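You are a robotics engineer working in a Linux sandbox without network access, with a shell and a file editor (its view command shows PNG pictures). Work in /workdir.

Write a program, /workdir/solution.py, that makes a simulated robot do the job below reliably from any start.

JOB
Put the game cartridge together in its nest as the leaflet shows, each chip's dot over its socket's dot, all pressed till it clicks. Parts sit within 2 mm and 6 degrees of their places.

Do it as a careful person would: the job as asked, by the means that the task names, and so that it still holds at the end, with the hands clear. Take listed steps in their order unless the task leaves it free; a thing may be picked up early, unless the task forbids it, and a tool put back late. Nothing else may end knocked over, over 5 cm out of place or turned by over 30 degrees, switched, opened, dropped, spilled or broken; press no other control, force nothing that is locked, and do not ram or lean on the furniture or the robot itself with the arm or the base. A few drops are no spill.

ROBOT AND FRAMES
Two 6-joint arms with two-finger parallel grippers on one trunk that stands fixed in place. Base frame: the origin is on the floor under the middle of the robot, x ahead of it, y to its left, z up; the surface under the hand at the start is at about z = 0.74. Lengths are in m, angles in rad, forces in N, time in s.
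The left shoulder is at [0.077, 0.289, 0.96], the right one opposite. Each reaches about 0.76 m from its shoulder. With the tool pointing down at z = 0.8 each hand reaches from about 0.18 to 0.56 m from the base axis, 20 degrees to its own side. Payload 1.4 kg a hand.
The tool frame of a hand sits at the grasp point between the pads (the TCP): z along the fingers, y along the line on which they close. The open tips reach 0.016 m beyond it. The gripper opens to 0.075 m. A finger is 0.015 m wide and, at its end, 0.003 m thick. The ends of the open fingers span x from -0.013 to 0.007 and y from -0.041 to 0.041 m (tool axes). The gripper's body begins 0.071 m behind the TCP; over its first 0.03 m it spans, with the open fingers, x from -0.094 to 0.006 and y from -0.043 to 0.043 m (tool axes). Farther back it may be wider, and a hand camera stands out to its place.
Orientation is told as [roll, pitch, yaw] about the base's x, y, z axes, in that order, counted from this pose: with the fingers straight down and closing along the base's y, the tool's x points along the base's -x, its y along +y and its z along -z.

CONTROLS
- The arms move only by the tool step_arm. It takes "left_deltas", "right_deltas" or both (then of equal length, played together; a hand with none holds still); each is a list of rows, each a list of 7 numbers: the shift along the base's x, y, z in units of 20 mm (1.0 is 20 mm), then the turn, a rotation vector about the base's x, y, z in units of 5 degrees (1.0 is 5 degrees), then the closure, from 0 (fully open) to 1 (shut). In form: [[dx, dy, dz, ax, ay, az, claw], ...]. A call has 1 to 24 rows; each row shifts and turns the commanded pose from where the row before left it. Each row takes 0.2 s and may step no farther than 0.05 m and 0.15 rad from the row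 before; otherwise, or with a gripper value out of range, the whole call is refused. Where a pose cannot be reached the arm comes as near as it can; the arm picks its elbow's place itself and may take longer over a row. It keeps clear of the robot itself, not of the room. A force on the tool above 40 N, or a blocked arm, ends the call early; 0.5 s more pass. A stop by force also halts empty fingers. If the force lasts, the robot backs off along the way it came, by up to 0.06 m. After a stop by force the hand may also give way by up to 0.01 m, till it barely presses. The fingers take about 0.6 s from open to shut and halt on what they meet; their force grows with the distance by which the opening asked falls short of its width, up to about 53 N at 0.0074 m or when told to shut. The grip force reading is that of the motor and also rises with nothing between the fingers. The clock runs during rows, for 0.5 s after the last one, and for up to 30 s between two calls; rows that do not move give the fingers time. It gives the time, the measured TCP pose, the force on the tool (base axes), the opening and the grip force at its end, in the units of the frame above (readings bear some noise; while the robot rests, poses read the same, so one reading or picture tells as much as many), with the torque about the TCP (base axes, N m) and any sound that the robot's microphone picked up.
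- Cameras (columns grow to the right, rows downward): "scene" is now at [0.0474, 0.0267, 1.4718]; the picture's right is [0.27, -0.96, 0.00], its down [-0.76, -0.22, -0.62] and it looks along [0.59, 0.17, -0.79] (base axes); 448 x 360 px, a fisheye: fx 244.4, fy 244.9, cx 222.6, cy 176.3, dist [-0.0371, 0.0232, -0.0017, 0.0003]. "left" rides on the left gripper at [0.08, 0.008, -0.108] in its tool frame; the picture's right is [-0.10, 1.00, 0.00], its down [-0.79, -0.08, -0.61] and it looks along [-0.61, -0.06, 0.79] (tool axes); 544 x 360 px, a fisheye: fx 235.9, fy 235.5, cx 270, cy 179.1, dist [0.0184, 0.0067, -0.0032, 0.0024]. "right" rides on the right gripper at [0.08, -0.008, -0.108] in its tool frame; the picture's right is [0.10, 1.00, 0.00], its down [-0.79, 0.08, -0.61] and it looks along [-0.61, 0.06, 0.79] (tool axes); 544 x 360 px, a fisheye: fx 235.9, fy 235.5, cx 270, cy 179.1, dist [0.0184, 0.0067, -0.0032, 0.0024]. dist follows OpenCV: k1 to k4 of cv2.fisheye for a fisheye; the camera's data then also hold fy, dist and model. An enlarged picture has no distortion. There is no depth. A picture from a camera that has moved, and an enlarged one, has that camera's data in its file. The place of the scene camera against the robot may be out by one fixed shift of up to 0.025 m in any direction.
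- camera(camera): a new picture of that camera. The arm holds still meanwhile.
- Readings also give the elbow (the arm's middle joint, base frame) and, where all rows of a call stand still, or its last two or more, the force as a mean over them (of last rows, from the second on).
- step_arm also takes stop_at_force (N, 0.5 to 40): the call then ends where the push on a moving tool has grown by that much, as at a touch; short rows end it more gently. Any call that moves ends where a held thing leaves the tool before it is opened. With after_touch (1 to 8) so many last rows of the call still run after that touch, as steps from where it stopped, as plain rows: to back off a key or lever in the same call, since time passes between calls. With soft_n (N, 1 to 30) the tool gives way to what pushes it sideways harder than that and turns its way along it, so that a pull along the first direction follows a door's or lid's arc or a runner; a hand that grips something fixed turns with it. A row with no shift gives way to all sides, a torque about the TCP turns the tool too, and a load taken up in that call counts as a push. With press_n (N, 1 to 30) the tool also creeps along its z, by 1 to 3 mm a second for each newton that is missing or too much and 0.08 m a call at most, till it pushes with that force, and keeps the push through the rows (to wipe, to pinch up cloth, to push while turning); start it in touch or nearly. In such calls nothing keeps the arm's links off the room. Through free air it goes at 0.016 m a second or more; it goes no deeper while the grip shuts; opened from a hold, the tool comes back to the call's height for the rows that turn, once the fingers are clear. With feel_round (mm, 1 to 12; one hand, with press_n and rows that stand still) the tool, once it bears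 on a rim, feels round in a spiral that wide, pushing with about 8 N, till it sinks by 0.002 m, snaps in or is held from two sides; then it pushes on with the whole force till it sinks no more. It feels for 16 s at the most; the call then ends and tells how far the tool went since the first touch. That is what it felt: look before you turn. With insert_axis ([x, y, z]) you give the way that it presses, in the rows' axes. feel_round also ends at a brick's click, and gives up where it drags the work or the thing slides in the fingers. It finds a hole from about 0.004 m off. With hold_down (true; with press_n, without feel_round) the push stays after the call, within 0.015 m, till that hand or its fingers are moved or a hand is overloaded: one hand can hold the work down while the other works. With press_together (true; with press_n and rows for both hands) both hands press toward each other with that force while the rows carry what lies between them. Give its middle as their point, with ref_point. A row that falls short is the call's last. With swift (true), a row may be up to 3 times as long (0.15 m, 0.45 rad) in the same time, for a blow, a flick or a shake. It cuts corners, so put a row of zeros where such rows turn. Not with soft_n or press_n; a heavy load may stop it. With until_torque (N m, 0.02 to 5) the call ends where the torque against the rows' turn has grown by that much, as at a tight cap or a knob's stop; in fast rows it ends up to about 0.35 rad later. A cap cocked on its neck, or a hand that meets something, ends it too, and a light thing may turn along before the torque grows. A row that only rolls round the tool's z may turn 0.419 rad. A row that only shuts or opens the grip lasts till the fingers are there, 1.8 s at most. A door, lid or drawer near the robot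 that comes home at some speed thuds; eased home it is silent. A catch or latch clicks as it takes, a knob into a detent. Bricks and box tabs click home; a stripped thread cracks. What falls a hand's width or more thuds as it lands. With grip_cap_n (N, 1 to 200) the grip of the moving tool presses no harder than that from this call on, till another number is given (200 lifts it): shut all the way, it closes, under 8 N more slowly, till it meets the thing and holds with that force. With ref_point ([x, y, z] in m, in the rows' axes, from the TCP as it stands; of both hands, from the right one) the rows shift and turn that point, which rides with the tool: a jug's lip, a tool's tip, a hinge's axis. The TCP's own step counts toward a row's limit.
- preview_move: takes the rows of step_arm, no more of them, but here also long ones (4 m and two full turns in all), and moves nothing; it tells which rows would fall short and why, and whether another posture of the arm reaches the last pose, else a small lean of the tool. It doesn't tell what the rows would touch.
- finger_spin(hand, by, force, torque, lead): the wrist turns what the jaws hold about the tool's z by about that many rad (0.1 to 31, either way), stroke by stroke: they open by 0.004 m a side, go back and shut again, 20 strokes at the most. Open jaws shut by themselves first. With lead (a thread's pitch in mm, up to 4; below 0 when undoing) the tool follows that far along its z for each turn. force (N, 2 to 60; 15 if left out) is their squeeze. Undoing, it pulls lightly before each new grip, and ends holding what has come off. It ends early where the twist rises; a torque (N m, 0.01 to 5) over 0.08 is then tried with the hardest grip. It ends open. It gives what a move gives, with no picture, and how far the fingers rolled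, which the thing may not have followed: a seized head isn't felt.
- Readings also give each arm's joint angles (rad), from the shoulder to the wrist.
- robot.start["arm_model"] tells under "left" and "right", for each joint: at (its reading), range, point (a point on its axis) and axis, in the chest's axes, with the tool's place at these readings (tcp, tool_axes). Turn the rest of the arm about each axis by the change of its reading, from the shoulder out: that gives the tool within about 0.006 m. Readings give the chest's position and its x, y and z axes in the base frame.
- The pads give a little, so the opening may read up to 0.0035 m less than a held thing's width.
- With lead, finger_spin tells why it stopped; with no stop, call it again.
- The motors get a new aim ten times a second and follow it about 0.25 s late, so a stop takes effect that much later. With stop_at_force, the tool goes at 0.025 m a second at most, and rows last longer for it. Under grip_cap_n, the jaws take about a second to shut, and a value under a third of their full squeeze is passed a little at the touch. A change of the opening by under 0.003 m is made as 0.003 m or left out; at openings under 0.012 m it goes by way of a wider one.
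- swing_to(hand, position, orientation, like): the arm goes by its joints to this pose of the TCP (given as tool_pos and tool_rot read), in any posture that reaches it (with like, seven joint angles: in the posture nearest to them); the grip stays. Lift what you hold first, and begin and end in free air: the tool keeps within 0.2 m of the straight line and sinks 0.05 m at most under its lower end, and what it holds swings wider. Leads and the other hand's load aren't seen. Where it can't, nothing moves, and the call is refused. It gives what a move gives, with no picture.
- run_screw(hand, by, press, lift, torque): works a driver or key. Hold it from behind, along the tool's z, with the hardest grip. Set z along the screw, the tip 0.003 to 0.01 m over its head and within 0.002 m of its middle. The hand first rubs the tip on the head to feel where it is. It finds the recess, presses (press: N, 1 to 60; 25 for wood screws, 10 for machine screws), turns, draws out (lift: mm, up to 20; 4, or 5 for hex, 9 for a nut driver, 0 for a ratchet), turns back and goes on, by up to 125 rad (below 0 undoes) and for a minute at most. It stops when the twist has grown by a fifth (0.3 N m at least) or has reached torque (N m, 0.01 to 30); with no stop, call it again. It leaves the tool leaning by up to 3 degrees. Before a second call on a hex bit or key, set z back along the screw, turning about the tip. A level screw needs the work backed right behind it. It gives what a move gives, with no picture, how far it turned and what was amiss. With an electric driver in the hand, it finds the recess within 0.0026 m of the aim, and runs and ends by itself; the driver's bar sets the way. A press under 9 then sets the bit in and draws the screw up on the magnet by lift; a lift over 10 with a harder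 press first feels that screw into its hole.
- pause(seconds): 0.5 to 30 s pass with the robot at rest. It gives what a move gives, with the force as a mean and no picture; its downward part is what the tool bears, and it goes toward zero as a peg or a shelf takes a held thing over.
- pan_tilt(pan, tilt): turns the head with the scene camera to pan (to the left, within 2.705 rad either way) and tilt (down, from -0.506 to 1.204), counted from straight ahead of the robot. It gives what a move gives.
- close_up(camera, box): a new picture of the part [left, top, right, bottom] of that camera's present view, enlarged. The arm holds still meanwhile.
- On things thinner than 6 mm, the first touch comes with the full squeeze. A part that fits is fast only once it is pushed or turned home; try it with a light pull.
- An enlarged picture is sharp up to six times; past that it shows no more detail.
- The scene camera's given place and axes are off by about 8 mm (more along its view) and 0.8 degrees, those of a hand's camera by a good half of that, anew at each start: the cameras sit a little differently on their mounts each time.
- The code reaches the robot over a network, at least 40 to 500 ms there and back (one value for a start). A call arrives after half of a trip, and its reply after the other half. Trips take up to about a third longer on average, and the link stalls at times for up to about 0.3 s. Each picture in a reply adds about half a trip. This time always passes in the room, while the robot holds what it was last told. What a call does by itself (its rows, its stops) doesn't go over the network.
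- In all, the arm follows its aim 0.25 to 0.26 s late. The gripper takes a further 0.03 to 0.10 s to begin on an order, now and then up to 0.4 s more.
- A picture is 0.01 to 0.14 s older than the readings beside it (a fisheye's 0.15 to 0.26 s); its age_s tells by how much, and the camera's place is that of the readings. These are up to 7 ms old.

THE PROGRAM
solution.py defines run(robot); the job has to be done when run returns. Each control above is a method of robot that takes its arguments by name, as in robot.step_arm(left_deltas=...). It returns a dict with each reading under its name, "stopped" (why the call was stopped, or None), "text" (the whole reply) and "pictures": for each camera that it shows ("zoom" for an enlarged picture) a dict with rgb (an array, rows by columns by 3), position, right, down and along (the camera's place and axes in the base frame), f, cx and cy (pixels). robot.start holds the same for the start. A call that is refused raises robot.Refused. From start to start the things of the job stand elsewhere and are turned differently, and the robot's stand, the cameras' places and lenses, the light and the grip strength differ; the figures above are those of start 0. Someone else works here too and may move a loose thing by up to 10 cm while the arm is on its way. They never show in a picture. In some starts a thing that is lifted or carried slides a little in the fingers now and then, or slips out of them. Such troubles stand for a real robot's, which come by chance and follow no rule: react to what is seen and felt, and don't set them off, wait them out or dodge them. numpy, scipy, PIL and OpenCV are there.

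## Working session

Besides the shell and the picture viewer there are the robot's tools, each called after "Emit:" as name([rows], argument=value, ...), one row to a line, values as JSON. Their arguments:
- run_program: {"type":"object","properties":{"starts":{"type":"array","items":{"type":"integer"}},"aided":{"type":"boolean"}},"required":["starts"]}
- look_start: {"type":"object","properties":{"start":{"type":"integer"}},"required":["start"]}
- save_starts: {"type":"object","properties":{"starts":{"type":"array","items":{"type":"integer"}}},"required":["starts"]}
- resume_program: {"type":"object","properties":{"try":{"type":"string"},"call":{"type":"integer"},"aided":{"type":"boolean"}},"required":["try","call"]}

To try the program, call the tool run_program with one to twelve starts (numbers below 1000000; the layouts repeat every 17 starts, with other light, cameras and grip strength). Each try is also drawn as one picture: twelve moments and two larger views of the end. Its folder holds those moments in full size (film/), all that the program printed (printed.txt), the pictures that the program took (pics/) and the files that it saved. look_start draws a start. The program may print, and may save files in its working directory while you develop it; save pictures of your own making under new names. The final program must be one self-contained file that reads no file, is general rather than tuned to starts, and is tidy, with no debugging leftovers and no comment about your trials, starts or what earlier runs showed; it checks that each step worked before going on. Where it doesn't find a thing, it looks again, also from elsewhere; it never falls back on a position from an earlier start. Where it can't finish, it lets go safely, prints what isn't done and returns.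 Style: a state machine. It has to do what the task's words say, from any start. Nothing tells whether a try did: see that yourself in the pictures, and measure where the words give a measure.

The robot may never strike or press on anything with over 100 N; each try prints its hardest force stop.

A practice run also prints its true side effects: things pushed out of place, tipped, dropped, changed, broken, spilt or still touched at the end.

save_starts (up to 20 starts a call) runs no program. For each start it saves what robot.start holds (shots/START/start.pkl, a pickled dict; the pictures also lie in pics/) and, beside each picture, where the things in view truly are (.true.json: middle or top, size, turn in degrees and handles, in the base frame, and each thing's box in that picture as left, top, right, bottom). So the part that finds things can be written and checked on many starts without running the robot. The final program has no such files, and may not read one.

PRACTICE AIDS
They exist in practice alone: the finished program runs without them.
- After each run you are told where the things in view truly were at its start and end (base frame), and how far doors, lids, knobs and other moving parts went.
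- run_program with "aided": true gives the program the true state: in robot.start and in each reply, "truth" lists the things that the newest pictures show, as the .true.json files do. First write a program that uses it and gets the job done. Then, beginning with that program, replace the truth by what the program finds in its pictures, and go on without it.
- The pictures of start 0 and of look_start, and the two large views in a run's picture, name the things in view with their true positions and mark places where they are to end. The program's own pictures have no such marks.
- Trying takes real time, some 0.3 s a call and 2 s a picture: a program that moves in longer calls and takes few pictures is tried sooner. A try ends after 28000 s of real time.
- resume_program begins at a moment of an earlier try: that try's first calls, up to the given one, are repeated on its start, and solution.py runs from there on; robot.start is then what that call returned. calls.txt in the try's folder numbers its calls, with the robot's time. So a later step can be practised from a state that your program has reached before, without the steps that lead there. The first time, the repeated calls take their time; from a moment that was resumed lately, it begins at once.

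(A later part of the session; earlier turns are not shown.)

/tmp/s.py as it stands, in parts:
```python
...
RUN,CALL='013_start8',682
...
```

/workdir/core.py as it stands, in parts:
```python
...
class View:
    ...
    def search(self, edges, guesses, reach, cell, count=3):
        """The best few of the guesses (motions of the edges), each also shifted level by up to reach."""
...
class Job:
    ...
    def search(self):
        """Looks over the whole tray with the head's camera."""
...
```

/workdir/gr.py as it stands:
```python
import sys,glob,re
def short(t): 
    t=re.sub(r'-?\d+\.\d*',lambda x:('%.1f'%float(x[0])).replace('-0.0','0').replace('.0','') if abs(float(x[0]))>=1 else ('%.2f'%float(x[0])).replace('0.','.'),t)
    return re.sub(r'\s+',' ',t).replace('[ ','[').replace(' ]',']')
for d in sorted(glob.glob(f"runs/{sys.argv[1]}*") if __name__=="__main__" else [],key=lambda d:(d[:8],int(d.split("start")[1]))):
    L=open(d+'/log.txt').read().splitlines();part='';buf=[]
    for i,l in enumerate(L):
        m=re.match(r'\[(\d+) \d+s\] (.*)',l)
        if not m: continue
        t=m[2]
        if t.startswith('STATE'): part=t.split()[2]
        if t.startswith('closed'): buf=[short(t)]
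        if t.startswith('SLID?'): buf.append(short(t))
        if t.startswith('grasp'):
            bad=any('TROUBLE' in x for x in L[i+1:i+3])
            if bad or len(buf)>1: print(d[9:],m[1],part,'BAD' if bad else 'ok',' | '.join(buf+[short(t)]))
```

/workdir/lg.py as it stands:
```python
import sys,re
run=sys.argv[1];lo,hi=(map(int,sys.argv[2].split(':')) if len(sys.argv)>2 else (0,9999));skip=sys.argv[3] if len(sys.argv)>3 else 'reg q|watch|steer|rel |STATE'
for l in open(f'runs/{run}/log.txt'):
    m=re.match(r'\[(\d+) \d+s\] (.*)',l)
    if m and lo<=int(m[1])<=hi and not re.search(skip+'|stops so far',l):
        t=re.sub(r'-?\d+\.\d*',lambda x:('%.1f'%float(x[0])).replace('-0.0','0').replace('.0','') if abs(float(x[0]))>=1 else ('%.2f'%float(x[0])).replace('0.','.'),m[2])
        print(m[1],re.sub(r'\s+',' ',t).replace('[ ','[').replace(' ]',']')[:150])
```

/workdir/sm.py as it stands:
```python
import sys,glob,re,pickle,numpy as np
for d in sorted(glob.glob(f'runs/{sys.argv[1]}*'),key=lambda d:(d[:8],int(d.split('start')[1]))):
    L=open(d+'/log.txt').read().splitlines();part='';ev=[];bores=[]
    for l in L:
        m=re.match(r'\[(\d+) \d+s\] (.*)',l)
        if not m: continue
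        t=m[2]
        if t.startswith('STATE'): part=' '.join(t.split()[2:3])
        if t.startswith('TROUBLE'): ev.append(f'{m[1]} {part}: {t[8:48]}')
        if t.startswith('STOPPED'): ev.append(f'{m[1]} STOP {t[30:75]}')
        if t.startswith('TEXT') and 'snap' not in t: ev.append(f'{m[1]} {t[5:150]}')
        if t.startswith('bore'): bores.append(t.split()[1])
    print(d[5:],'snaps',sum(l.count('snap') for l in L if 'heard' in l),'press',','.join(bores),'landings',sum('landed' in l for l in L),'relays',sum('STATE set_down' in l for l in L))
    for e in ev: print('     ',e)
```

Emit:
run_program(starts=[17,18,19,20,21,22,23,24,25,26,27,28])

```text
start 17: the program ran to its end; ended at 475 s after 395 calls; force stops 0; side effects: none; picture: runs/024_start17/film.png
truly, at the start (base frame, m): cartridge board middle [0.395, 0.15, 0.763], turned 90.0 degrees; game chip middle [0.41, -0.115, 0.762], turned -90.0 degrees; save chip middle [0.34, -0.115, 0.762], turned 90.0 degrees; lock chip middle [0.27, -0.115, 0.762], turned 0.0 degrees; coin cell middle [0.375, -0.18, 0.759], turned -90.0 degrees; tin shield middle [0.305, -0.18, 0.759], turned -90.0 degrees; cartridge front shell middle [0.231, 0.008, 0.754], turned 46.0 degrees; cartridge back shell middle [0.36, 0.01, 0.76], turned -90.0 degrees; teal job tray middle [0.325, 0.01, 0.767], turned -90.0 degrees; leaflet middle [0.58, 0.01, 0.873], turned -90.0 degrees
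truly, at the end (base frame, m): cartridge board middle [0.359, 0.01, 0.763], turned -90.0 degrees; game chip middle [0.373, 0.018, 0.766], turned -90.0 degrees; save chip middle [0.346, 0.023, 0.766], turned -90.0 degrees; lock chip middle [0.346, -0.001, 0.766], turned -90.0 degrees; coin cell middle [0.372, -0.018, 0.764], turned -44.0 degrees; tin shield middle [0.345, -0.02, 0.764], turned 90.0 degrees; cartridge front shell middle [0.359, 0.01, 0.768], turned -90.0 degrees; white parts box inner wall middle [0.272, -0.7, 0.741], turned to 0.0 degrees (shut 90.0, open 0.0); white parts box wall top middle [0.272, -0.725, 0.741], turned to -0.0 degrees (shut 90.0, open 0.0); white parts box front wall middle [0.272, -0.751, 0.741], turned to -0.0 degrees (shut 90.0, open 0.0); white parts box right front ear middle [0.163, -0.748, 0.741], turned to -0.0 degrees (shut 90.0, open 0.0); white parts box left front ear middle [0.381, -0.748, 0.741], turned to -0.0 degrees (shut 90.0, open 0.0); teal job tray middle [0.325, 0.01, 0.767], turned -90.0 degrees
truly, parts that move: white parts box inner wall turns from 90 (shut) to 0 (open) degrees: 0 at the start, 0 to 0 on the way, 0 at the end; white parts box wall top turns from 90 (shut) to 0 (open) degrees: -0 at the start, -0 to -0 on the way, -0 at the end; white parts box front wall turns from 90 (shut) to 0 (open) degrees: -0 at the start, -0 to -0 on the way, -0 at the end; white parts box right front ear turns from 90 (shut) to 0 (open) degrees: -0 at the start, -0 to -0 on the way, -0 at the end; white parts box left front ear turns from 90 (shut) to 0 (open) degrees: -0 at the start, -0 to -0 on the way, -0 at the end
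The cartridge is together.

start 18: the program ran to its end; ended at 404 s after 371 calls; force stops 0; side effects: none; picture: runs/024_start18/film.png
truly, at the start (base frame, m): cartridge board middle [0.395, 0.25, 0.763], turned 90.0 degrees; game chip middle [0.41, -0.015, 0.762], turned -90.0 degrees; save chip middle [0.34, -0.015, 0.762], turned 90.0 degrees; lock chip middle [0.27, -0.015, 0.762], turned 0.0 degrees; coin cell middle [0.375, -0.08, 0.759], turned -90.0 degrees; tin shield middle [0.305, -0.08, 0.759], turned -90.0 degrees; cartridge front shell middle [0.254, 0.125, 0.754], turned -32.0 degrees; cartridge back shell middle [0.36, 0.11, 0.76], turned -90.0 degrees; white parts box inner wall middle [0.272, -0.6, 0.741], turned to 0.0 degrees (shut 90.0, open 0.0); teal job tray middle [0.325, 0.11, 0.767], turned -90.0 degrees; white parts box wall top middle [0.272, -0.625, 0.741], turned to -0.0 degrees (shut 90.0, open 0.0); white parts box front wall middle [0.272, -0.651, 0.741], turned to -0.0 degrees (shut 90.0, open 0.0); white parts box left front ear middle [0.381, -0.649, 0.741], turned to -0.0 degrees (shut 90.0, open 0.0); leaflet middle [0.58, 0.11, 0.873], turned -90.0 degrees; white parts box right front ear middle [0.163, -0.649, 0.741], turned to -0.0 degrees (shut 90.0, open 0.0); white parts box middle [0.272, -0.75, 0.741], turned -180.0 degrees
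truly, at the end (base frame, m): cartridge board middle [0.36, 0.11, 0.763], turned -90.0 degrees; game chip middle [0.373, 0.118, 0.766], turned -91.0 degrees; save chip middle [0.346, 0.123, 0.766], turned -90.0 degrees; lock chip middle [0.347, 0.099, 0.766], turned -91.0 degrees; coin cell middle [0.373, 0.082, 0.764], turned 143.0 degrees; tin shield middle [0.346, 0.08, 0.764], turned -91.0 degrees; cartridge front shell middle [0.36, 0.11, 0.768], turned -90.0 degrees; white parts box inner wall middle [0.272, -0.6, 0.741], turned to 0.0 degrees (shut 90.0, open 0.0); white parts box wall top middle [0.272, -0.625, 0.741], turned to -0.0 degrees (shut 90.0, open 0.0); white parts box front wall middle [0.272, -0.651, 0.741], turned to -0.0 degrees (shut 90.0, open 0.0); white parts box right front ear middle [0.163, -0.649, 0.741], turned to -0.0 degrees (shut 90.0, open 0.0); white parts box left front ear middle [0.381, -0.649, 0.741], turned to -0.0 degrees (shut 90.0, open 0.0); teal job tray middle [0.325, 0.11, 0.767], turned -90.0 degrees; cartridge back shell middle [0.36, 0.11, 0.76], turned -90.0 degrees; white parts box middle [0.272, -0.75, 0.741], turned -180.0 degrees; white parts box right side middle [0.163, -0.75, 0.741], turned to 0.0 degrees (shut 90.0, open 0.0)
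truly, parts that move: white parts box inner wall turns from 90 (shut) to 0 (open) degrees: 0 at the start, 0 to 0 on the way, 0 at the end; white parts box wall top turns from 90 (shut) to 0 (open) degrees: -0 at the start, -0 to -0 on the way, -0 at the end; white parts box front wall turns from 90 (shut) to 0 (open) degrees: -0 at the start, -0 to -0 on the way, -0 at the end; white parts box left front ear turns from 90 (shut) to 0 (open) degrees: -0 at the start, -0 to -0 on the way, -0 at the end; white parts box right front ear turns from 90 (shut) to 0 (open) degrees: -0 at the start, -0 to -0 on the way, -0 at the end; white parts box left side turns from 90 (shut) to 0 (open) degrees: 0 at the start, 0 to 0 on the way, 0 at the end; white parts box right side turns from 90 (shut) to 0 (open) degrees: 0 at the start, 0 to 0 on the way, 0 at the end
The cartridge is together.

start 19: the program ran to its end; ended at 474 s after 412 calls; force stops 0; side effects: none; picture: runs/024_start19/film.png
truly, at the start (base frame, m): cartridge board middle [0.495, 0.15, 0.763], turned 90.0 degrees; game chip middle [0.51, -0.115, 0.762], turned -90.0 degrees; save chip middle [0.44, -0.115, 0.762], turned 90.0 degrees; lock chip middle [0.37, -0.115, 0.762], turned 0.0 degrees; coin cell middle [0.475, -0.18, 0.759], turned -90.0 degrees; tin shield middle [0.405, -0.18, 0.759], turned -90.0 degrees; cartridge front shell middle [0.315, 0.128, 0.754], turned 26.0 degrees; white parts box inner wall middle [0.372, -0.7, 0.741], turned to 0.0 degrees (shut 90.0, open 0.0); teal job tray middle [0.425, 0.01, 0.767], turned -90.0 degrees; cartridge back shell middle [0.46, 0.01, 0.76], turned -90.0 degrees; white parts box right front ear middle [0.263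, -0.749, 0.741], turned to -0.0 degrees (shut 90.0, open 0.0); white parts box wall top middle [0.372, -0.725, 0.741], turned to -0.0 degrees (shut 90.0, open 0.0); white parts box front wall middle [0.372, -0.751, 0.741], turned to -0.0 degrees (shut 90.0, open 0.0); white parts box left front ear middle [0.481, -0.749, 0.741], turned to -0.0 degrees (shut 90.0, open 0.0); white parts box right side middle [0.263, -0.85, 0.741], turned to 0.0 degrees (shut 90.0, open 0.0); leaflet middle [0.68, 0.01, 0.873], turned -90.0 degrees
truly, at the end (base frame, m): cartridge board middle [0.46, 0.01, 0.763], turned -90.0 degrees; game chip middle [0.473, 0.018, 0.766], turned -89.0 degrees; save chip middle [0.446, 0.023, 0.766], turned -90.0 degrees; lock chip middle [0.447, -0.001, 0.766], turned -89.0 degrees; coin cell middle [0.473, -0.018, 0.764], turned -114.0 degrees; tin shield middle [0.446, -0.02, 0.764], turned -91.0 degrees; cartridge front shell middle [0.46, 0.01, 0.768], turned -90.0 degrees; white parts box inner wall middle [0.372, -0.7, 0.741], turned to 0.0 degrees (shut 90.0, open 0.0); white parts box wall top middle [0.372, -0.725, 0.741], turned to -0.0 degrees (shut 90.0, open 0.0); white parts box right front ear middle [0.263, -0.749, 0.741], turned to -0.0 degrees (shut 90.0, open 0.0); white parts box front wall middle [0.372, -0.751, 0.741], turned to -0.0 degrees (shut 90.0, open 0.0)
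truly, parts that move: white parts box inner wall turns from 90 (shut) to 0 (open) degrees: 0 at the start, 0 to 0 on the way, 0 at the end; white parts box right front ear turns from 90 (shut) to 0 (open) degrees: -0 at the start, -0 to -0 on the way, -0 at the end; white parts box wall top turns from 90 (shut) to 0 (open) degrees: -0 at the start, -0 to -0 on the way, -0 at the end; white parts box front wall turns from 90 (shut) to 0 (open) degrees: -0 at the start, -0 to -0 on the way, -0 at the end; white parts box left front ear turns from 90 (shut) to 0 (open) degrees: -0 at the start, -0 to -0 on the way, -0 at the end; white parts box right side turns from 90 (shut) to 0 (open) degrees: 0 at the start, 0 to 0 on the way, 0 at the end
The cartridge is together.

start 20: the program ran to its end; ended at 90 s after 49 calls; force stops 0; side effects: none; picture: runs/024_start20/film.png
truly, at the start (base frame, m): cartridge board middle [0.495, 0.1, 0.763], turned 90.0 degrees; game chip middle [0.51, -0.165, 0.762], turned -90.0 degrees; save chip middle [0.44, -0.165, 0.762], turned 90.0 degrees; lock chip middle [0.37, -0.165, 0.762], turned 0.0 degrees; coin cell middle [0.475, -0.23, 0.759], turned -90.0 degrees; tin shield middle [0.405, -0.23, 0.759], turned -90.0 degrees; cartridge front shell middle [0.338, -0.052, 0.754], turned 149.0 degrees; teal job tray middle [0.425, -0.04, 0.767], turned -90.0 degrees; cartridge back shell middle [0.46, -0.04, 0.76], turned -90.0 degrees; leaflet middle [0.68, -0.04, 0.873], turned -90.0 degrees
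truly, at the end (base frame, m): cartridge board middle [0.494, 0.1, 0.763], turned 88.0 degrees; game chip middle [0.51, -0.165, 0.762], turned -90.0 degrees; save chip middle [0.44, -0.165, 0.762], turned 90.0 degrees; lock chip middle [0.37, -0.165, 0.762], turned 0.0 degrees; coin cell middle [0.475, -0.23, 0.759], turned -90.0 degrees; tin shield middle [0.405, -0.23, 0.759], turned -90.0 degrees; cartridge front shell middle [0.338, -0.052, 0.754], turned 149.0 degrees; white parts box inner wall middle [0.372, -0.75, 0.741], turned to 0.0 degrees (shut 90.0, open 0.0); white parts box wall top middle [0.372, -0.775, 0.741], turned to -0.0 degrees (shut 90.0, open 0.0); white parts box right front ear middle [0.263, -0.799, 0.741], turned to -0.0 degrees (shut 90.0, open 0.0); teal job tray middle [0.425, -0.04, 0.767], turned -90.0 degrees
truly, parts that move: white parts box inner wall turns from 90 (shut) to 0 (open) degrees: 0 at the start, 0 to 0 on the way, 0 at the end; white parts box wall top turns from 90 (shut) to 0 (open) degrees: -0 at the start, -0 to -0 on the way, -0 at the end; white parts box right front ear turns from 90 (shut) to 0 (open) degrees: -0 at the start, -0 to -0 on the way, -0 at the end
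Giving up on the board: no arm can bring it to its seat.
Not in place: board, game chip, save chip, lock chip, coin cell, tin shield, front shell.

start 21: the program ran to its end; ended at 538 s after 474 calls; force stops 0; side effects: none; picture: runs/024_start21/film.png
truly, at the start (base frame, m): cartridge board middle [0.545, 0.05, 0.763], turned 90.0 degrees; save chip middle [0.49, -0.215, 0.762], turned 90.0 degrees; lock chip middle [0.42, -0.215, 0.762], turned 0.0 degrees; coin cell middle [0.525, -0.28, 0.759], turned -90.0 degrees; tin shield middle [0.455, -0.28, 0.759], turned -90.0 degrees; cartridge front shell middle [0.381, 0.026, 0.754], turned 138.0 degrees; teal job tray middle [0.475, -0.09, 0.767], turned -90.0 degrees; cartridge back shell middle [0.51, -0.09, 0.76], turned -90.0 degrees; white parts box inner wall middle [0.422, -0.8, 0.741], turned to 0.0 degrees (shut 90.0, open 0.0); white parts box right front ear middle [0.313, -0.849, 0.741], turned to -0.0 degrees (shut 90.0, open 0.0); white parts box wall top middle [0.422, -0.825, 0.741], turned to -0.0 degrees (shut 90.0, open 0.0)
truly, at the end (base frame, m): cartridge board middle [0.509, -0.09, 0.763], turned -90.0 degrees; save chip middle [0.496, -0.077, 0.766], turned -90.0 degrees; lock chip middle [0.496, -0.102, 0.766], turned -89.0 degrees; coin cell middle [0.522, -0.118, 0.764], turned 73.0 degrees; tin shield middle [0.495, -0.121, 0.764], turned -91.0 degrees; cartridge front shell middle [0.509, -0.09, 0.768], turned -90.0 degrees; teal job tray middle [0.475, -0.09, 0.767], turned -90.0 degrees; cartridge back shell middle [0.509, -0.09, 0.76], turned -90.0 degrees
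truly, parts that move: white parts box inner wall turns from 90 (shut) to 0 (open) degrees: 0 at the start, 0 to 0 on the way, 0 at the end; white parts box right front ear turns from 90 (shut) to 0 (open) degrees: -0 at the start, -0 to -0 on the way, -0 at the end; white parts box wall top turns from 90 (shut) to 0 (open) degrees: -0 at the start, -0 to -0 on the way, -0 at the end
The cartridge is together.

start 22: the program ran to its end; ended at 870 s after 583 calls; force stops 0; side effects: none; picture: runs/024_start22/film.png
truly, at the start (base frame, m): cartridge board middle [0.545, 0.15, 0.763], turned 90.0 degrees; game chip middle [0.56, -0.115, 0.762], turned -90.0 degrees; save chip middle [0.49, -0.115, 0.762], turned 90.0 degrees; lock chip middle [0.42, -0.115, 0.762], turned 0.0 degrees; coin cell middle [0.525, -0.18, 0.759], turned -90.0 degrees; tin shield middle [0.455, -0.18, 0.759], turned -90.0 degrees; cartridge front shell middle [0.413, 0.221, 0.754], turned -176.0 degrees; teal job tray middle [0.475, 0.01, 0.767], turned -90.0 degrees; cartridge back shell middle [0.51, 0.01, 0.76], turned -90.0 degrees; white parts box inner wall middle [0.422, -0.7, 0.741], turned to 0.0 degrees (shut 90.0, open 0.0); white parts box right front ear middle [0.313, -0.749, 0.741], turned to -0.0 degrees (shut 90.0, open 0.0); white parts box wall top middle [0.422, -0.725, 0.741], turned to -0.0 degrees (shut 90.0, open 0.0); white parts box front wall middle [0.422, -0.751, 0.741], turned to -0.0 degrees (shut 90.0, open 0.0)
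truly, at the end (base frame, m): cartridge board middle [0.513, 0.01, 0.763], turned -89.0 degrees; game chip middle [0.526, 0.019, 0.766], turned -89.0 degrees; save chip middle [0.499, 0.023, 0.766], turned -89.0 degrees; lock chip middle [0.5, -0.001, 0.766], turned -90.0 degrees; coin cell middle [0.526, -0.017, 0.764], turned 59.0 degrees; tin shield middle [0.478, 0.146, 0.751], turned 100.0 degrees; cartridge front shell middle [0.414, 0.221, 0.754], turned -176.0 degrees; white parts box inner wall middle [0.422, -0.7, 0.741], turned to 0.0 degrees (shut 90.0, open 0.0)
truly, parts that move: white parts box inner wall turns from 90 (shut) to 0 (open) degrees: 0 at the start, 0 to 0 on the way, 0 at the end; white parts box right front ear turns from 90 (shut) to 0 (open) degrees: -0 at the start, -0 to -0 on the way, -0 at the end; white parts box wall top turns from 90 (shut) to 0 (open) degrees: -0 at the start, -0 to -0 on the way, -0 at the end; white parts box front wall turns from 90 (shut) to 0 (open) degrees: -0 at the start, -0 to -0 on the way, -0 at the end
Giving up on the tin shield: no arm can bring it to its seat.
Not in place: tin shield, front shell.

start 23: the program ran to its end; ended at 548 s after 429 calls; force stops 0; side effects: none; picture: runs/024_start23/film.png
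truly, at the start (base frame, m): cartridge board middle [0.445, 0.2, 0.763], turned 90.0 degrees; game chip middle [0.46, -0.065, 0.762], turned -90.0 degrees; save chip middle [0.39, -0.065, 0.762], turned 90.0 degrees; lock chip middle [0.32, -0.065, 0.762], turned 0.0 degrees; coin cell middle [0.425, -0.13, 0.759], turned -90.0 degrees; tin shield middle [0.355, -0.13, 0.759], turned -90.0 degrees; cartridge front shell middle [0.42, 0.293, 0.753], turned 178.0 degrees; cartridge back shell middle [0.41, 0.06, 0.76], turned -90.0 degrees; teal job tray middle [0.375, 0.06, 0.767], turned -90.0 degrees; white parts box inner wall middle [0.322, -0.65, 0.741], turned to 0.0 degrees (shut 90.0, open 0.0); white parts box wall top middle [0.322, -0.675, 0.741], turned to -0.0 degrees (shut 90.0, open 0.0); white parts box front wall middle [0.322, -0.701, 0.741], turned to -0.0 degrees (shut 90.0, open 0.0); leaflet middle [0.63, 0.06, 0.873], turned -90.0 degrees; white parts box right front ear middle [0.213, -0.698, 0.741], turned to -0.0 degrees (shut 90.0, open 0.0); white parts box left front ear middle [0.431, -0.698, 0.741], turned to -0.0 degrees (shut 90.0, open 0.0); white parts box middle [0.322, -0.8, 0.741], turned -180.0 degrees
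truly, at the end (base frame, m): cartridge board middle [0.41, 0.06, 0.763], turned -90.0 degrees; game chip middle [0.423, 0.068, 0.766], turned -91.0 degrees; save chip middle [0.396, 0.073, 0.766], turned -90.0 degrees; lock chip middle [0.397, 0.049, 0.766], turned -88.0 degrees; coin cell middle [0.423, 0.032, 0.764], turned -101.0 degrees; tin shield middle [0.396, 0.03, 0.764], turned -90.0 degrees; cartridge front shell middle [0.41, 0.06, 0.768], turned -90.0 degrees; white parts box inner wall middle [0.322, -0.65, 0.741], turned to 0.0 degrees (shut 90.0, open 0.0); white parts box wall top middle [0.322, -0.675, 0.741], turned to -0.0 degrees (shut 90.0, open 0.0); white parts box front wall middle [0.322, -0.701, 0.741], turned to -0.0 degrees (shut 90.0, open 0.0); white parts box right front ear middle [0.213, -0.698, 0.741], turned to -0.0 degrees (shut 90.0, open 0.0); white parts box left front ear middle [0.431, -0.698, 0.741], turned to -0.0 degrees (shut 90.0, open 0.0); teal job tray middle [0.375, 0.06, 0.767], turned -90.0 degrees; cartridge back shell middle [0.41, 0.06, 0.76], turned -90.0 degrees
truly, parts that move: white parts box inner wall turns from 90 (shut) to 0 (open) degrees: 0 at the start, 0 to 0 on the way, 0 at the end; white parts box wall top turns from 90 (shut) to 0 (open) degrees: -0 at the start, -0 to -0 on the way, -0 at the end; white parts box front wall turns from 90 (shut) to 0 (open) degrees: -0 at the start, -0 to -0 on the way, -0 at the end; white parts box right front ear turns from 90 (shut) to 0 (open) degrees: -0 at the start, -0 to -0 on the way, -0 at the end; white parts box left front ear turns from 90 (shut) to 0 (open) degrees: -0 at the start, -0 to -0 on the way, -0 at the end; white parts box right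 side turns from 90 (shut) to 0 (open) degrees: 0 at the start, 0 to 0 on the way, 0 at the end
The cartridge is together.

start 24: the program ran to its end; ended at 467 s after 407 calls; force stops 0; side effects: none; picture: runs/024_start24/film.png
truly, at the start (base frame, m): cartridge board middle [0.395, 0.2, 0.763], turned 90.0 degrees; game chip middle [0.41, -0.065, 0.762], turned -90.0 degrees; save chip middle [0.34, -0.065, 0.762], turned 90.0 degrees; lock chip middle [0.27, -0.065, 0.762], turned 0.0 degrees; coin cell middle [0.375, -0.13, 0.759], turned -90.0 degrees; tin shield middle [0.305, -0.13, 0.759], turned -90.0 degrees; cartridge front shell middle [0.251, 0.067, 0.754], turned -6.0 degrees; cartridge back shell middle [0.36, 0.06, 0.76], turned -90.0 degrees; teal job tray middle [0.325, 0.06, 0.767], turned -90.0 degrees; leaflet middle [0.58, 0.06, 0.873], turned -90.0 degrees
truly, at the end (base frame, m): cartridge board middle [0.36, 0.06, 0.763], turned -90.0 degrees; game chip middle [0.373, 0.068, 0.766], turned -90.0 degrees; save chip middle [0.346, 0.073, 0.766], turned -89.0 degrees; lock chip middle [0.347, 0.048, 0.766], turned -91.0 degrees; coin cell middle [0.373, 0.032, 0.764], turned -13.0 degrees; tin shield middle [0.346, 0.029, 0.764], turned -91.0 degrees; cartridge front shell middle [0.359, 0.06, 0.768], turned -90.0 degrees; white parts box inner wall middle [0.272, -0.65, 0.741], turned to 0.0 degrees (shut 90.0, open 0.0); white parts box wall top middle [0.272, -0.675, 0.741], turned to -0.0 degrees (shut 90.0, open 0.0); white parts box front wall middle [0.272, -0.701, 0.741], turned to -0.0 degrees (shut 90.0, open 0.0); white parts box left front ear middle [0.381, -0.699, 0.741], turned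 to -0.0 degrees (shut 90.0, open 0.0); white parts box right front ear middle [0.163, -0.699, 0.741], turned to -0.0 degrees (shut 90.0, open 0.0); teal job tray middle [0.325, 0.06, 0.767], turned -90.0 degrees; cartridge back shell middle [0.359, 0.06, 0.76], turned -90.0 degrees
truly, parts that move: white parts box inner wall turns from 90 (shut) to 0 (open) degrees: 0 at the start, 0 to 0 on the way, 0 at the end; white parts box wall top turns from 90 (shut) to 0 (open) degrees: -0 at the start, -0 to -0 on the way, -0 at the end; white parts box front wall turns from 90 (shut) to 0 (open) degrees: -0 at the start, -0 to -0 on the way, -0 at the end; white parts box right front ear turns from 90 (shut) to 0 (open) degrees: -0 at the start, -0 to -0 on the way, -0 at the end; white parts box left front ear turns from 90 (shut) to 0 (open) degrees: -0 at the start, -0 to -0 on the way, -0 at the end
The cartridge is together.

start 25: the program ran to its end; ended at 652 s after 443 calls; force stops 0; side effects: none; picture: runs/024_start25/film.png
truly, at the start (base frame, m): cartridge board middle [0.495, 0.25, 0.763], turned 90.0 degrees; game chip middle [0.51, -0.015, 0.762], turned -90.0 degrees; save chip middle [0.44, -0.015, 0.762], turned 90.0 degrees; lock chip middle [0.37, -0.015, 0.762], turned 0.0 degrees; coin cell middle [0.475, -0.08, 0.759], turned -90.0 degrees; tin shield middle [0.405, -0.08, 0.759], turned -90.0 degrees; cartridge front shell middle [0.394, 0.279, 0.754], turned -153.0 degrees; teal job tray middle [0.425, 0.11, 0.767], turned -90.0 degrees; cartridge back shell middle [0.46, 0.11, 0.76], turned -90.0 degrees; white parts box inner wall middle [0.372, -0.6, 0.741], turned to 0.0 degrees (shut 90.0, open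 0.0); white parts box wall top middle [0.372, -0.625, 0.741], turned to -0.0 degrees (shut 90.0, open 0.0); white parts box right front ear middle [0.263, -0.649, 0.741], turned to -0.0 degrees (shut 90.0, open 0.0); white parts box front wall middle [0.372, -0.651, 0.741], turned to -0.0 degrees (shut 90.0, open 0.0); white parts box left front ear middle [0.481, -0.649, 0.741], turned to -0.0 degrees (shut 90.0, open 0.0); white parts box right side middle [0.263, -0.75, 0.741], turned to 0.0 degrees (shut 90.0, open 0.0); leaflet middle [0.68, 0.11, 0.873], turned -90.0 degrees
truly, at the end (base frame, m): cartridge board middle [0.46, 0.11, 0.763], turned -90.0 degrees; game chip middle [0.473, 0.118, 0.766], turned -90.0 degrees; save chip middle [0.446, 0.123, 0.766], turned -89.0 degrees; lock chip middle [0.447, 0.099, 0.766], turned -91.0 degrees; coin cell middle [0.473, 0.082, 0.764], turned -126.0 degrees; tin shield middle [0.446, 0.08, 0.764], turned -90.0 degrees; cartridge front shell middle [0.46, 0.11, 0.768], turned -90.0 degrees; white parts box inner wall middle [0.372, -0.6, 0.741], turned to 0.0 degrees (shut 90.0, open 0.0); white parts box wall top middle [0.372, -0.625, 0.741], turned to -0.0 degrees (shut 90.0, open 0.0); white parts box right front ear middle [0.263, -0.649, 0.741], turned to -0.0 degrees (shut 90.0, open 0.0); white parts box front wall middle [0.372, -0.651, 0.741], turned to -0.0 degrees (shut 90.0, open 0.0); white parts box left front ear middle [0.481, -0.649, 0.741], turned to -0.0 degrees (shut 90.0, open 0.0); teal job tray middle [0.425, 0.11, 0.767], turned -90.0 degrees; cartridge back shell middle [0.46, 0.11, 0.76], turned -90.0 degrees; white parts box right side middle [0.263, -0.75, 0.741], turned to 0.0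 degrees (shut 90.0, open 0.0); white parts box middle [0.372, -0.75, 0.741], turned -180.0 degrees
truly, parts that move: white parts box inner wall turns from 90 (shut) to 0 (open) degrees: 0 at the start, 0 to 0 on the way, 0 at the end; white parts box wall top turns from 90 (shut) to 0 (open) degrees: -0 at the start, -0 to -0 on the way, -0 at the end; white parts box right front ear turns from 90 (shut) to 0 (open) degrees: -0 at the start, -0 to -0 on the way, -0 at the end; white parts box front wall turns from 90 (shut) to 0 (open) degrees: -0 at the start, -0 to -0 on the way, -0 at the end; white parts box left front ear turns from 90 (shut) to 0 (open) degrees: -0 at the start, -0 to -0 on the way, -0 at the end; white parts box right side turns from 90 (shut) to 0 (open) degrees: 0 at the start, 0 to 0 on the way, 0 at the end
The cartridge is together.

start 26: the program ran to its end; ended at 700 s after 597 calls; force stops 1, the hardest at 40 N; side effects: none; picture: runs/024_start26/film.png
truly, at the start (base frame, m): cartridge board middle [0.495, 0.2, 0.763], turned 90.0 degrees; game chip middle [0.51, -0.065, 0.762], turned -90.0 degrees; save chip middle [0.44, -0.065, 0.762], turned 90.0 degrees; lock chip middle [0.37, -0.065, 0.762], turned 0.0 degrees; coin cell middle [0.475, -0.13, 0.759], turned -90.0 degrees; tin shield middle [0.405, -0.13, 0.759], turned -90.0 degrees; cartridge front shell middle [0.309, 0.164, 0.754], turned 148.0 degrees; teal job tray middle [0.425, 0.06, 0.767], turned -90.0 degrees; cartridge back shell middle [0.46, 0.06, 0.76], turned -90.0 degrees; leaflet middle [0.68, 0.06, 0.873], turned -90.0 degrees
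truly, at the end (base frame, m): cartridge board middle [0.46, 0.06, 0.763], turned -90.0 degrees; game chip middle [0.473, 0.068, 0.766], turned -89.0 degrees; save chip middle [0.446, 0.073, 0.766], turned -90.0 degrees; lock chip middle [0.447, 0.048, 0.766], turned -90.0 degrees; coin cell middle [0.473, 0.032, 0.764], turned 77.0 degrees; tin shield middle [0.446, 0.029, 0.764], turned 90.0 degrees; cartridge front shell middle [0.46, 0.06, 0.768], turned -90.0 degrees; white parts box inner wall middle [0.372, -0.65, 0.741], turned to 0.0 degrees (shut 90.0, open 0.0); white parts box wall top middle [0.372, -0.675, 0.741], turned to -0.0 degrees (shut 90.0, open 0.0); white parts box right front ear middle [0.263, -0.699, 0.741], turned to -0.0 degrees (shut 90.0, open 0.0); white parts box front wall middle [0.372, -0.701, 0.741], turned to -0.0 degrees (shut 90.0, open 0.0); white parts box left front ear middle [0.481, -0.699, 0.741], turned to -0.0 degrees (shut 90.0, open 0.0); teal job tray middle [0.425, 0.06, 0.767], turned -90.0 degrees; cartridge back shell middle [0.46, 0.06, 0.76], turned -90.0 degrees
truly, parts that move: white parts box inner wall turns from 90 (shut) to 0 (open) degrees: 0 at the start, 0 to 0 on the way, 0 at the end; white parts box wall top turns from 90 (shut) to 0 (open) degrees: -0 at the start, -0 to -0 on the way, -0 at the end; white parts box front wall turns from 90 (shut) to 0 (open) degrees: -0 at the start, -0 to -0 on the way, -0 at the end; white parts box left front ear turns from 90 (shut) to 0 (open) degrees: -0 at the start, -0 to -0 on the way, -0 at the end; white parts box right side turns from 90 (shut) to 0 (open) degrees: 0 at the start, 0 to 0 on the way, 0 at the end; white parts box right front ear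 turns from 90 (shut) to 0 (open) degrees: -0 at the start, -0 to -0 on the way, -0 at the end
The cartridge is together.

start 27: the program ran to its end; ended at 785 s after 538 calls; force stops 0; side effects: none; picture: runs/024_start27/film.png
truly, at the start (base frame, m): cartridge board middle [0.445, 0.25, 0.763], turned 90.0 degrees; game chip middle [0.46, -0.015, 0.762], turned -90.0 degrees; save chip middle [0.39, -0.015, 0.762], turned 90.0 degrees; lock chip middle [0.32, -0.015, 0.762], turned 0.0 degrees; coin cell middle [0.425, -0.08, 0.759], turned -90.0 degrees; tin shield middle [0.355, -0.08, 0.759], turned -90.0 degrees; cartridge front shell middle [0.309, 0.304, 0.754], turned -36.0 degrees; cartridge back shell middle [0.41, 0.11, 0.76], turned -90.0 degrees; teal job tray middle [0.375, 0.11, 0.767], turned -90.0 degrees; white parts box inner wall middle [0.322, -0.6, 0.741], turned to 0.0 degrees (shut 90.0, open 0.0); white parts box wall top middle [0.322, -0.625, 0.741], turned to -0.0 degrees (shut 90.0, open 0.0); white parts box front wall middle [0.322, -0.651, 0.741], turned to -0.0 degrees (shut 90.0, open 0.0); leaflet middle [0.63, 0.11, 0.873], turned -90.0 degrees; white parts box right front ear middle [0.213, -0.648, 0.741], turned to -0.0 degrees (shut 90.0, open 0.0); white parts box left front ear middle [0.431, -0.648, 0.741], turned to -0.0 degrees (shut 90.0, open 0.0); white parts box middle [0.322, -0.75, 0.741], turned -180.0 degrees
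truly, at the end (base frame, m): cartridge board middle [0.409, 0.11, 0.763], turned -90.0 degrees; game chip middle [0.423, 0.118, 0.766], turned -89.0 degrees; save chip middle [0.396, 0.123, 0.766], turned -90.0 degrees; lock chip middle [0.396, 0.099, 0.766], turned -91.0 degrees; coin cell middle [0.422, 0.082, 0.764], turned 113.0 degrees; tin shield middle [0.413, 0.041, 0.755], turned 164.0 degrees; cartridge front shell middle [0.309, 0.304, 0.754], turned -36.0 degrees; white parts box inner wall middle [0.322, -0.6, 0.741], turned to 0.0 degrees (shut 90.0, open 0.0); white parts box wall top middle [0.322, -0.625, 0.741], turned to -0.0 degrees (shut 90.0, open 0.0); white parts box front wall middle [0.322, -0.651, 0.741], turned to -0.0 degrees (shut 90.0, open 0.0); white parts box right front ear middle [0.213, -0.648, 0.741], turned to -0.0 degrees (shut 90.0, open 0.0); white parts box left front ear middle [0.431, -0.648, 0.741], turned to -0.0 degrees (shut 90.0, open 0.0); teal job tray middle [0.375, 0.11, 0.767], turned -90.0 degrees; cartridge back shell middle [0.409, 0.11, 0.76], turned -90.0 degrees; white parts box middle [0.322, -0.75, 0.741], turned -180.0 degrees; white parts box right side middle [0.213, -0.75, 0.741], turned to 0.0 degrees (shut 90.0, open 0.0)
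truly, parts that move: white parts box inner wall turns from 90 (shut) to 0 (open) degrees: 0 at the start, 0 to 0 on the way, 0 at the end; white parts box wall top turns from 90 (shut) to 0 (open) degrees: -0 at the start, -0 to -0 on the way, -0 at the end; white parts box front wall turns from 90 (shut) to 0 (open) degrees: -0 at the start, -0 to -0 on the way, -0 at the end; white parts box right front ear turns from 90 (shut) to 0 (open) degrees: -0 at the start, -0 to -0 on the way, -0 at the end; white parts box left front ear turns from 90 (shut) to 0 (open) degrees: -0 at the start, -0 to -0 on the way, -0 at the end; white parts box right side turns from 90 (shut) to 0 (open) degrees: 0 at the start, 0 to 0 on the way, 0 at the end
Giving up on the tin shield: no arm can bring it to its seat.
Not in place: tin shield, front shell.

start 28: the program ran to its end; ended at 799 s after 647 calls; force stops 0; side effects: none; picture: runs/024_start28/film.png
truly, at the start (base frame, m): cartridge board middle [0.495, 0.15, 0.763], turned 90.0 degrees; game chip middle [0.51, -0.115, 0.762], turned -90.0 degrees; save chip middle [0.44, -0.115, 0.762], turned 90.0 degrees; lock chip middle [0.37, -0.115, 0.762], turned 0.0 degrees; coin cell middle [0.475, -0.18, 0.759], turned -90.0 degrees; tin shield middle [0.405, -0.18, 0.759], turned -90.0 degrees; cartridge front shell middle [0.387, 0.0, 0.754], turned -90.0 degrees; teal job tray middle [0.425, 0.01, 0.767], turned -90.0 degrees; cartridge back shell middle [0.46, 0.01, 0.76], turned -90.0 degrees; leaflet middle [0.68, 0.01, 0.873], turned -90.0 degrees
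truly, at the end (base frame, m): cartridge board middle [0.46, 0.01, 0.763], turned -90.0 degrees; save chip middle [0.446, 0.023, 0.766], turned -89.0 degrees; lock chip middle [0.447, -0.001, 0.766], turned -92.0 degrees; coin cell middle [0.473, -0.018, 0.764], turned 89.0 degrees; tin shield middle [0.446, -0.02, 0.764], turned -90.0 degrees; cartridge front shell middle [0.46, 0.01, 0.768], turned -90.0 degrees; white parts box inner wall middle [0.372, -0.7, 0.741], turned to 0.0 degrees (shut 90.0, open 0.0); white parts box wall top middle [0.372, -0.725, 0.741], turned to -0.0 degrees (shut 90.0, open 0.0); white parts box right front ear middle [0.263, -0.749, 0.741], turned to -0.0 degrees (shut 90.0, open 0.0); white parts box front wall middle [0.372, -0.751, 0.741], turned to -0.0 degrees (shut 90.0, open 0.0); teal job tray middle [0.425, 0.01, 0.767], turned -90.0 degrees; cartridge back shell middle [0.46, 0.01, 0.76], turned -90.0 degrees
truly, parts that move: white parts box inner wall turns from 90 (shut) to 0 (open) degrees: 0 at the start, 0 to 0 on the way, 0 at the end; white parts box wall top turns from 90 (shut) to 0 (open) degrees: -0 at the start, -0 to -0 on the way, -0 at the end; white parts box right front ear turns from 90 (shut) to 0 (open) degrees: -0 at the start, -0 to -0 on the way, -0 at the end; white parts box front wall turns from 90 (shut) to 0 (open) degrees: -0 at the start, -0 to -0 on the way, -0 at the end; white parts box left front ear turns from 90 (shut) to 0 (open) degrees: -0 at the start, -0 to -0 on the way, -0 at the end
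The cartridge is together.
```

```bash
cd /workdir; python3 sm.py 024 | uniq -c -f1 | cut -c5-; python3 lg.py 024_start20 18:50 'reg q|steer' | head -30
```

```text
  1 024_start17 snaps 6 press 22,22,22,22,22,27 landings 7 relays 0
  1       245 coin: the fingers did not take it well
  1 024_start18 snaps 6 press 22,22,22,22,22,27 landings 8 relays 0
  1 024_start19 snaps 6 press 22,22,16,22,22,27 landings 7 relays 0
  1       69 game: the fingers did not take it well
  1 024_start20 snaps 0 press  landings 0 relays 0
  1       44 board: the arm did not get there
 12       44 board: no arm can bring it to its seat
  1       44 board: there is no free place in reach
  1 024_start21 snaps 6 press 22,22,22,22,22,22 landings 8 relays 1
  1       79 board: the fingers did not take it well
  2       421 front: it is not where it was expected
  1 024_start22 snaps 4 press 22,22,16,16 landings 11 relays 1
  4       437 tin: the hand's camera shows nothing known
  1       529 tin: it is not in its seat
  2       533 tin: no arm can bring it to its seat
  1       554 tin: the fingers did not take it well
  1       559 tin: no arm can bring it to its seat
  1       572 tin: the fingers did not take it well
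  3       576 tin: no arm can bring it to its seat
  1 024_start23 snaps 6 press 22,22,22,22,22,22 landings 7 relays 1
  1       288 coin: it is not in its seat
  1 024_start24 snaps 6 press 22,22,22,22,22,27 landings 8 relays 0
  1       126 save: the arm did not get there
  1 024_start25 snaps 6 press 27,22,22,22,32,22,27 landings 8 relays 0
  1       344 tin: it is not in its seat
  1 024_start26 snaps 6 press 22,22,16,16,32,32,22,22 landings 10 relays 2
  1       428 STOP t hand): the arm was blocked (hand on somethi
  1       431 tin: it is not in its seat
  1       449 STOP t hand): the force on the tool passed its lim
  1       451 tin: it is not in its seat
  1 024_start27 snaps 4 press 22,22,22,22,32,32 landings 7 relays 0
  1       92 game: the fingers did not take it well
  1       372 tin: it is not in its seat
  1       383 tin: the fingers did not take it well
  3       387 tin: no arm can bring it to its seat
  1       409 tin: it is not in its seat
  1       413 tin: no arm can bring it to its seat
  1       450 tin: the fingers do not get round it
  1       468 STOP t hand): the arm was blocked (hand on somethi
  1       471 tin: it is not in its seat
  1       513 tin: the fingers do not get round it
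  1       530 tin: the fingers did not take it well
  2       534 tin: no arm can bring it to its seat
  1 024_start28 snaps 6 press 22,16,16,16,22,27 landings 11 relays 0
  2       279 lock: the fingers did not take it well
  1       400 coin: it is not in its seat
  1       422 STOP  hand): the held thing left the tool; the com
  2       423 coin: the fingers did not take it well
40 closed 50 [-.24 -.10 -.54 -.20 -.28 -1] [.32 -.31 .21 -.00 -.06 -.12]
41 grasp .88 [-.10 -.95 -.84 -.26 -1.3 .53] [.17 .54 .55 .03 .97 -1.7]
43 watch .87 [.05 .01 -.09 -.12 .02 .00]
43 STATE carry board
44 TROUBLE the arm did not get there
44 STATE plan board
44 TROUBLE no arm can bring it to its seat
44 STATE plan board
44 TROUBLE no arm can bring it to its seat
44 STATE plan board
44 TROUBLE no arm can bring it to its seat
44 STATE plan board
44 TROUBLE no arm can bring it to its seat
44 STATE plan board
44 TROUBLE no arm can bring it to its seat
44 STATE plan board
44 TROUBLE no arm can bring it to its seat
44 STATE plan board
44 TROUBLE no arm can bring it to its seat
44 STATE plan board
44 TROUBLE no arm can bring it to its seat
44 STATE plan board
44 TROUBLE no arm can bring it to its seat
44 STATE plan board
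44 TROUBLE no arm can bring it to its seat
44 STATE plan board
44 TROUBLE no arm can bring it to its seat
44 STATE plan board
44 TROUBLE no arm can bring it to its seat
44 STATE put_away board
```

```bash
cd /workdir; for r in 25:315:346 26:385:432 27:335:373; do IFS=: read s a b <<< "$r"; echo == $s; python3 lg.py 024_start$s $a:$b 'reg q|rel |STATE (carry|plan|locate|next|inspect)|steer|back' | sed -n '/route/,$p' | grep -v "^[0-9]* watch .9\|^[0-9]* watch 1 \[-\?.0"; done
```

```text
== 25
== 26
== 27
```

```bash
cd /workdir; cat > pl.py <<'E'
"python3 pl.py RUN partword [skip] [max lines]: log lines while working on a part"
import sys,re
from gr import short
part='';n=0
for l in open(f'runs/{sys.argv[1]}/log.txt'):
    m=re.match(r'\[(\d+) \d+s\] (.*)',l)
    if not m: continue
    t=m[2]
    if t.startswith('STATE'): part=t
    if sys.argv[2] in part and not re.search(sys.argv[3] if len(sys.argv)>3 else 'reg q|steer|watch|STATE|back',t):
        print(m[1],short(t)[:140]);n+=1
        if n>=(int(sys.argv[4]) if len(sys.argv)>4 else 99): break
E
for s in 25 26 27; do echo == $s; python3 pl.py 024_start$s tin 'reg q|steer|watch|STATE|back' 14; done
```

```text
== 25
301 seek 12 1 [-54.6 -190.1 8 .06 .00]
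301 route left 18.1 -89.9 15 True [-14.3 -30.1 13.1] -90
311 closed 17.3 [1.3 -.31 .04 -.29 -.21 .10] [.54 -2.7 -.00 -.05 -.17 -.18]
312 grasp 1 [-.61 2.2 -.08 .07 -.07 -.22] [2.6 -5.3 -.09 -.43 -.31 .17]
326 landed [-.65 .48 1.6 .32 .14 -.04] 1.1 3.4
328 let go 10
330 rest .89 [-.39 .04 .05 -3.7 .14 -2] False
341 bore 32 [3.3, -1.3, 28.6]
344 rest 1 [-.25 2.7 2.6 -5.1 -.82 -.26] False
344 TROUBLE it is not in its seat
348 tilted 1 1 7.2 [-14.8 -28 13.7]
348 seek 12 1 [-15 -27.4 13.8 -1 .00]
348 rest 1 [-.16 2.6 2 -2.8 -3.7 -.42] False
348 route left 18.1 -91 15 True [-14.3 -30 13.1] -90
== 26
376 seek 12 .80 [-53.5 -191.1 8 90 .00]
376 route right 18.1 -.02 10 True [-14 -30.9 13.1] 90
383 closed 19.1 [-.22 -.41 -.63 -.01 .33 .11] [-.21 -.07 -.40 .11 .00 .02]
384 grasp .55 [-.72 -.00 -.89 -.07 .27 .36] [.37 -.33 -.29 .19 .04 -.22]
396 SLID? .54 [.98, .98, .98, 1, 1] .90
396 SLID [.66 .02 1.3 .07 6.6 .55]
411 landed [-.75 -.38 .44 -.65 .33 -1.3] 1.5 7.6
413 let go 10.1
415 rest .77 [-.78 .01 1.7 1.5 .04 -.02] False
428 STOPPED stopped in row 3 (right hand): the arm was blocked (hand on something outside); the commanded pose is now the measured one
428 bore 32 [-1.4, .50, 6.2]
431 rest .96 [.27 .12 2 -10.3 1.7 4.8] False
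431 TROUBLE it is not in its seat
436 tilted 1 1 1.8 [-13.9 -31.1 16.9]
== 27
320 seek 12 1 [-54.6 -190 8 .23 .00]
320 route left 18.1 -89.8 10 True [-14.3 -30.2 13.1] -89.8
348 closed 17.2 [-1.2 .84 .63 -.21 .31 -.28] [-.09 .85 -.11 .17 .01 .00]
349 grasp .87 [-.06 3 .40 -.12 .05 .30] [-1.4 -1 .20 .17 .27 -.56]
358 SLID? .67 [1, 1, 1, 1, 1] .93
360 SLID? .69 [1, 1, 1, 1, 1] 1
363 SLID? .69 [.89, .89, .89, .89, .89] 1
366 SLID? .72 [1, 1, 1, .79, 1] .95
368 landed [-.67 .31 1.7 -.43 .21 .84] 1 3.3
370 let go 10.2
372 rest .90 [-1.8 .26 -.15 -1.2 .39 -.09] False
372 TROUBLE it is not in its seat
375 tilted .76 .93 5.2 [-16.4 -24.4 22.8]
375 seek 12 .93 [-16.4 -24.4 22.8 -.20 5.2]
```

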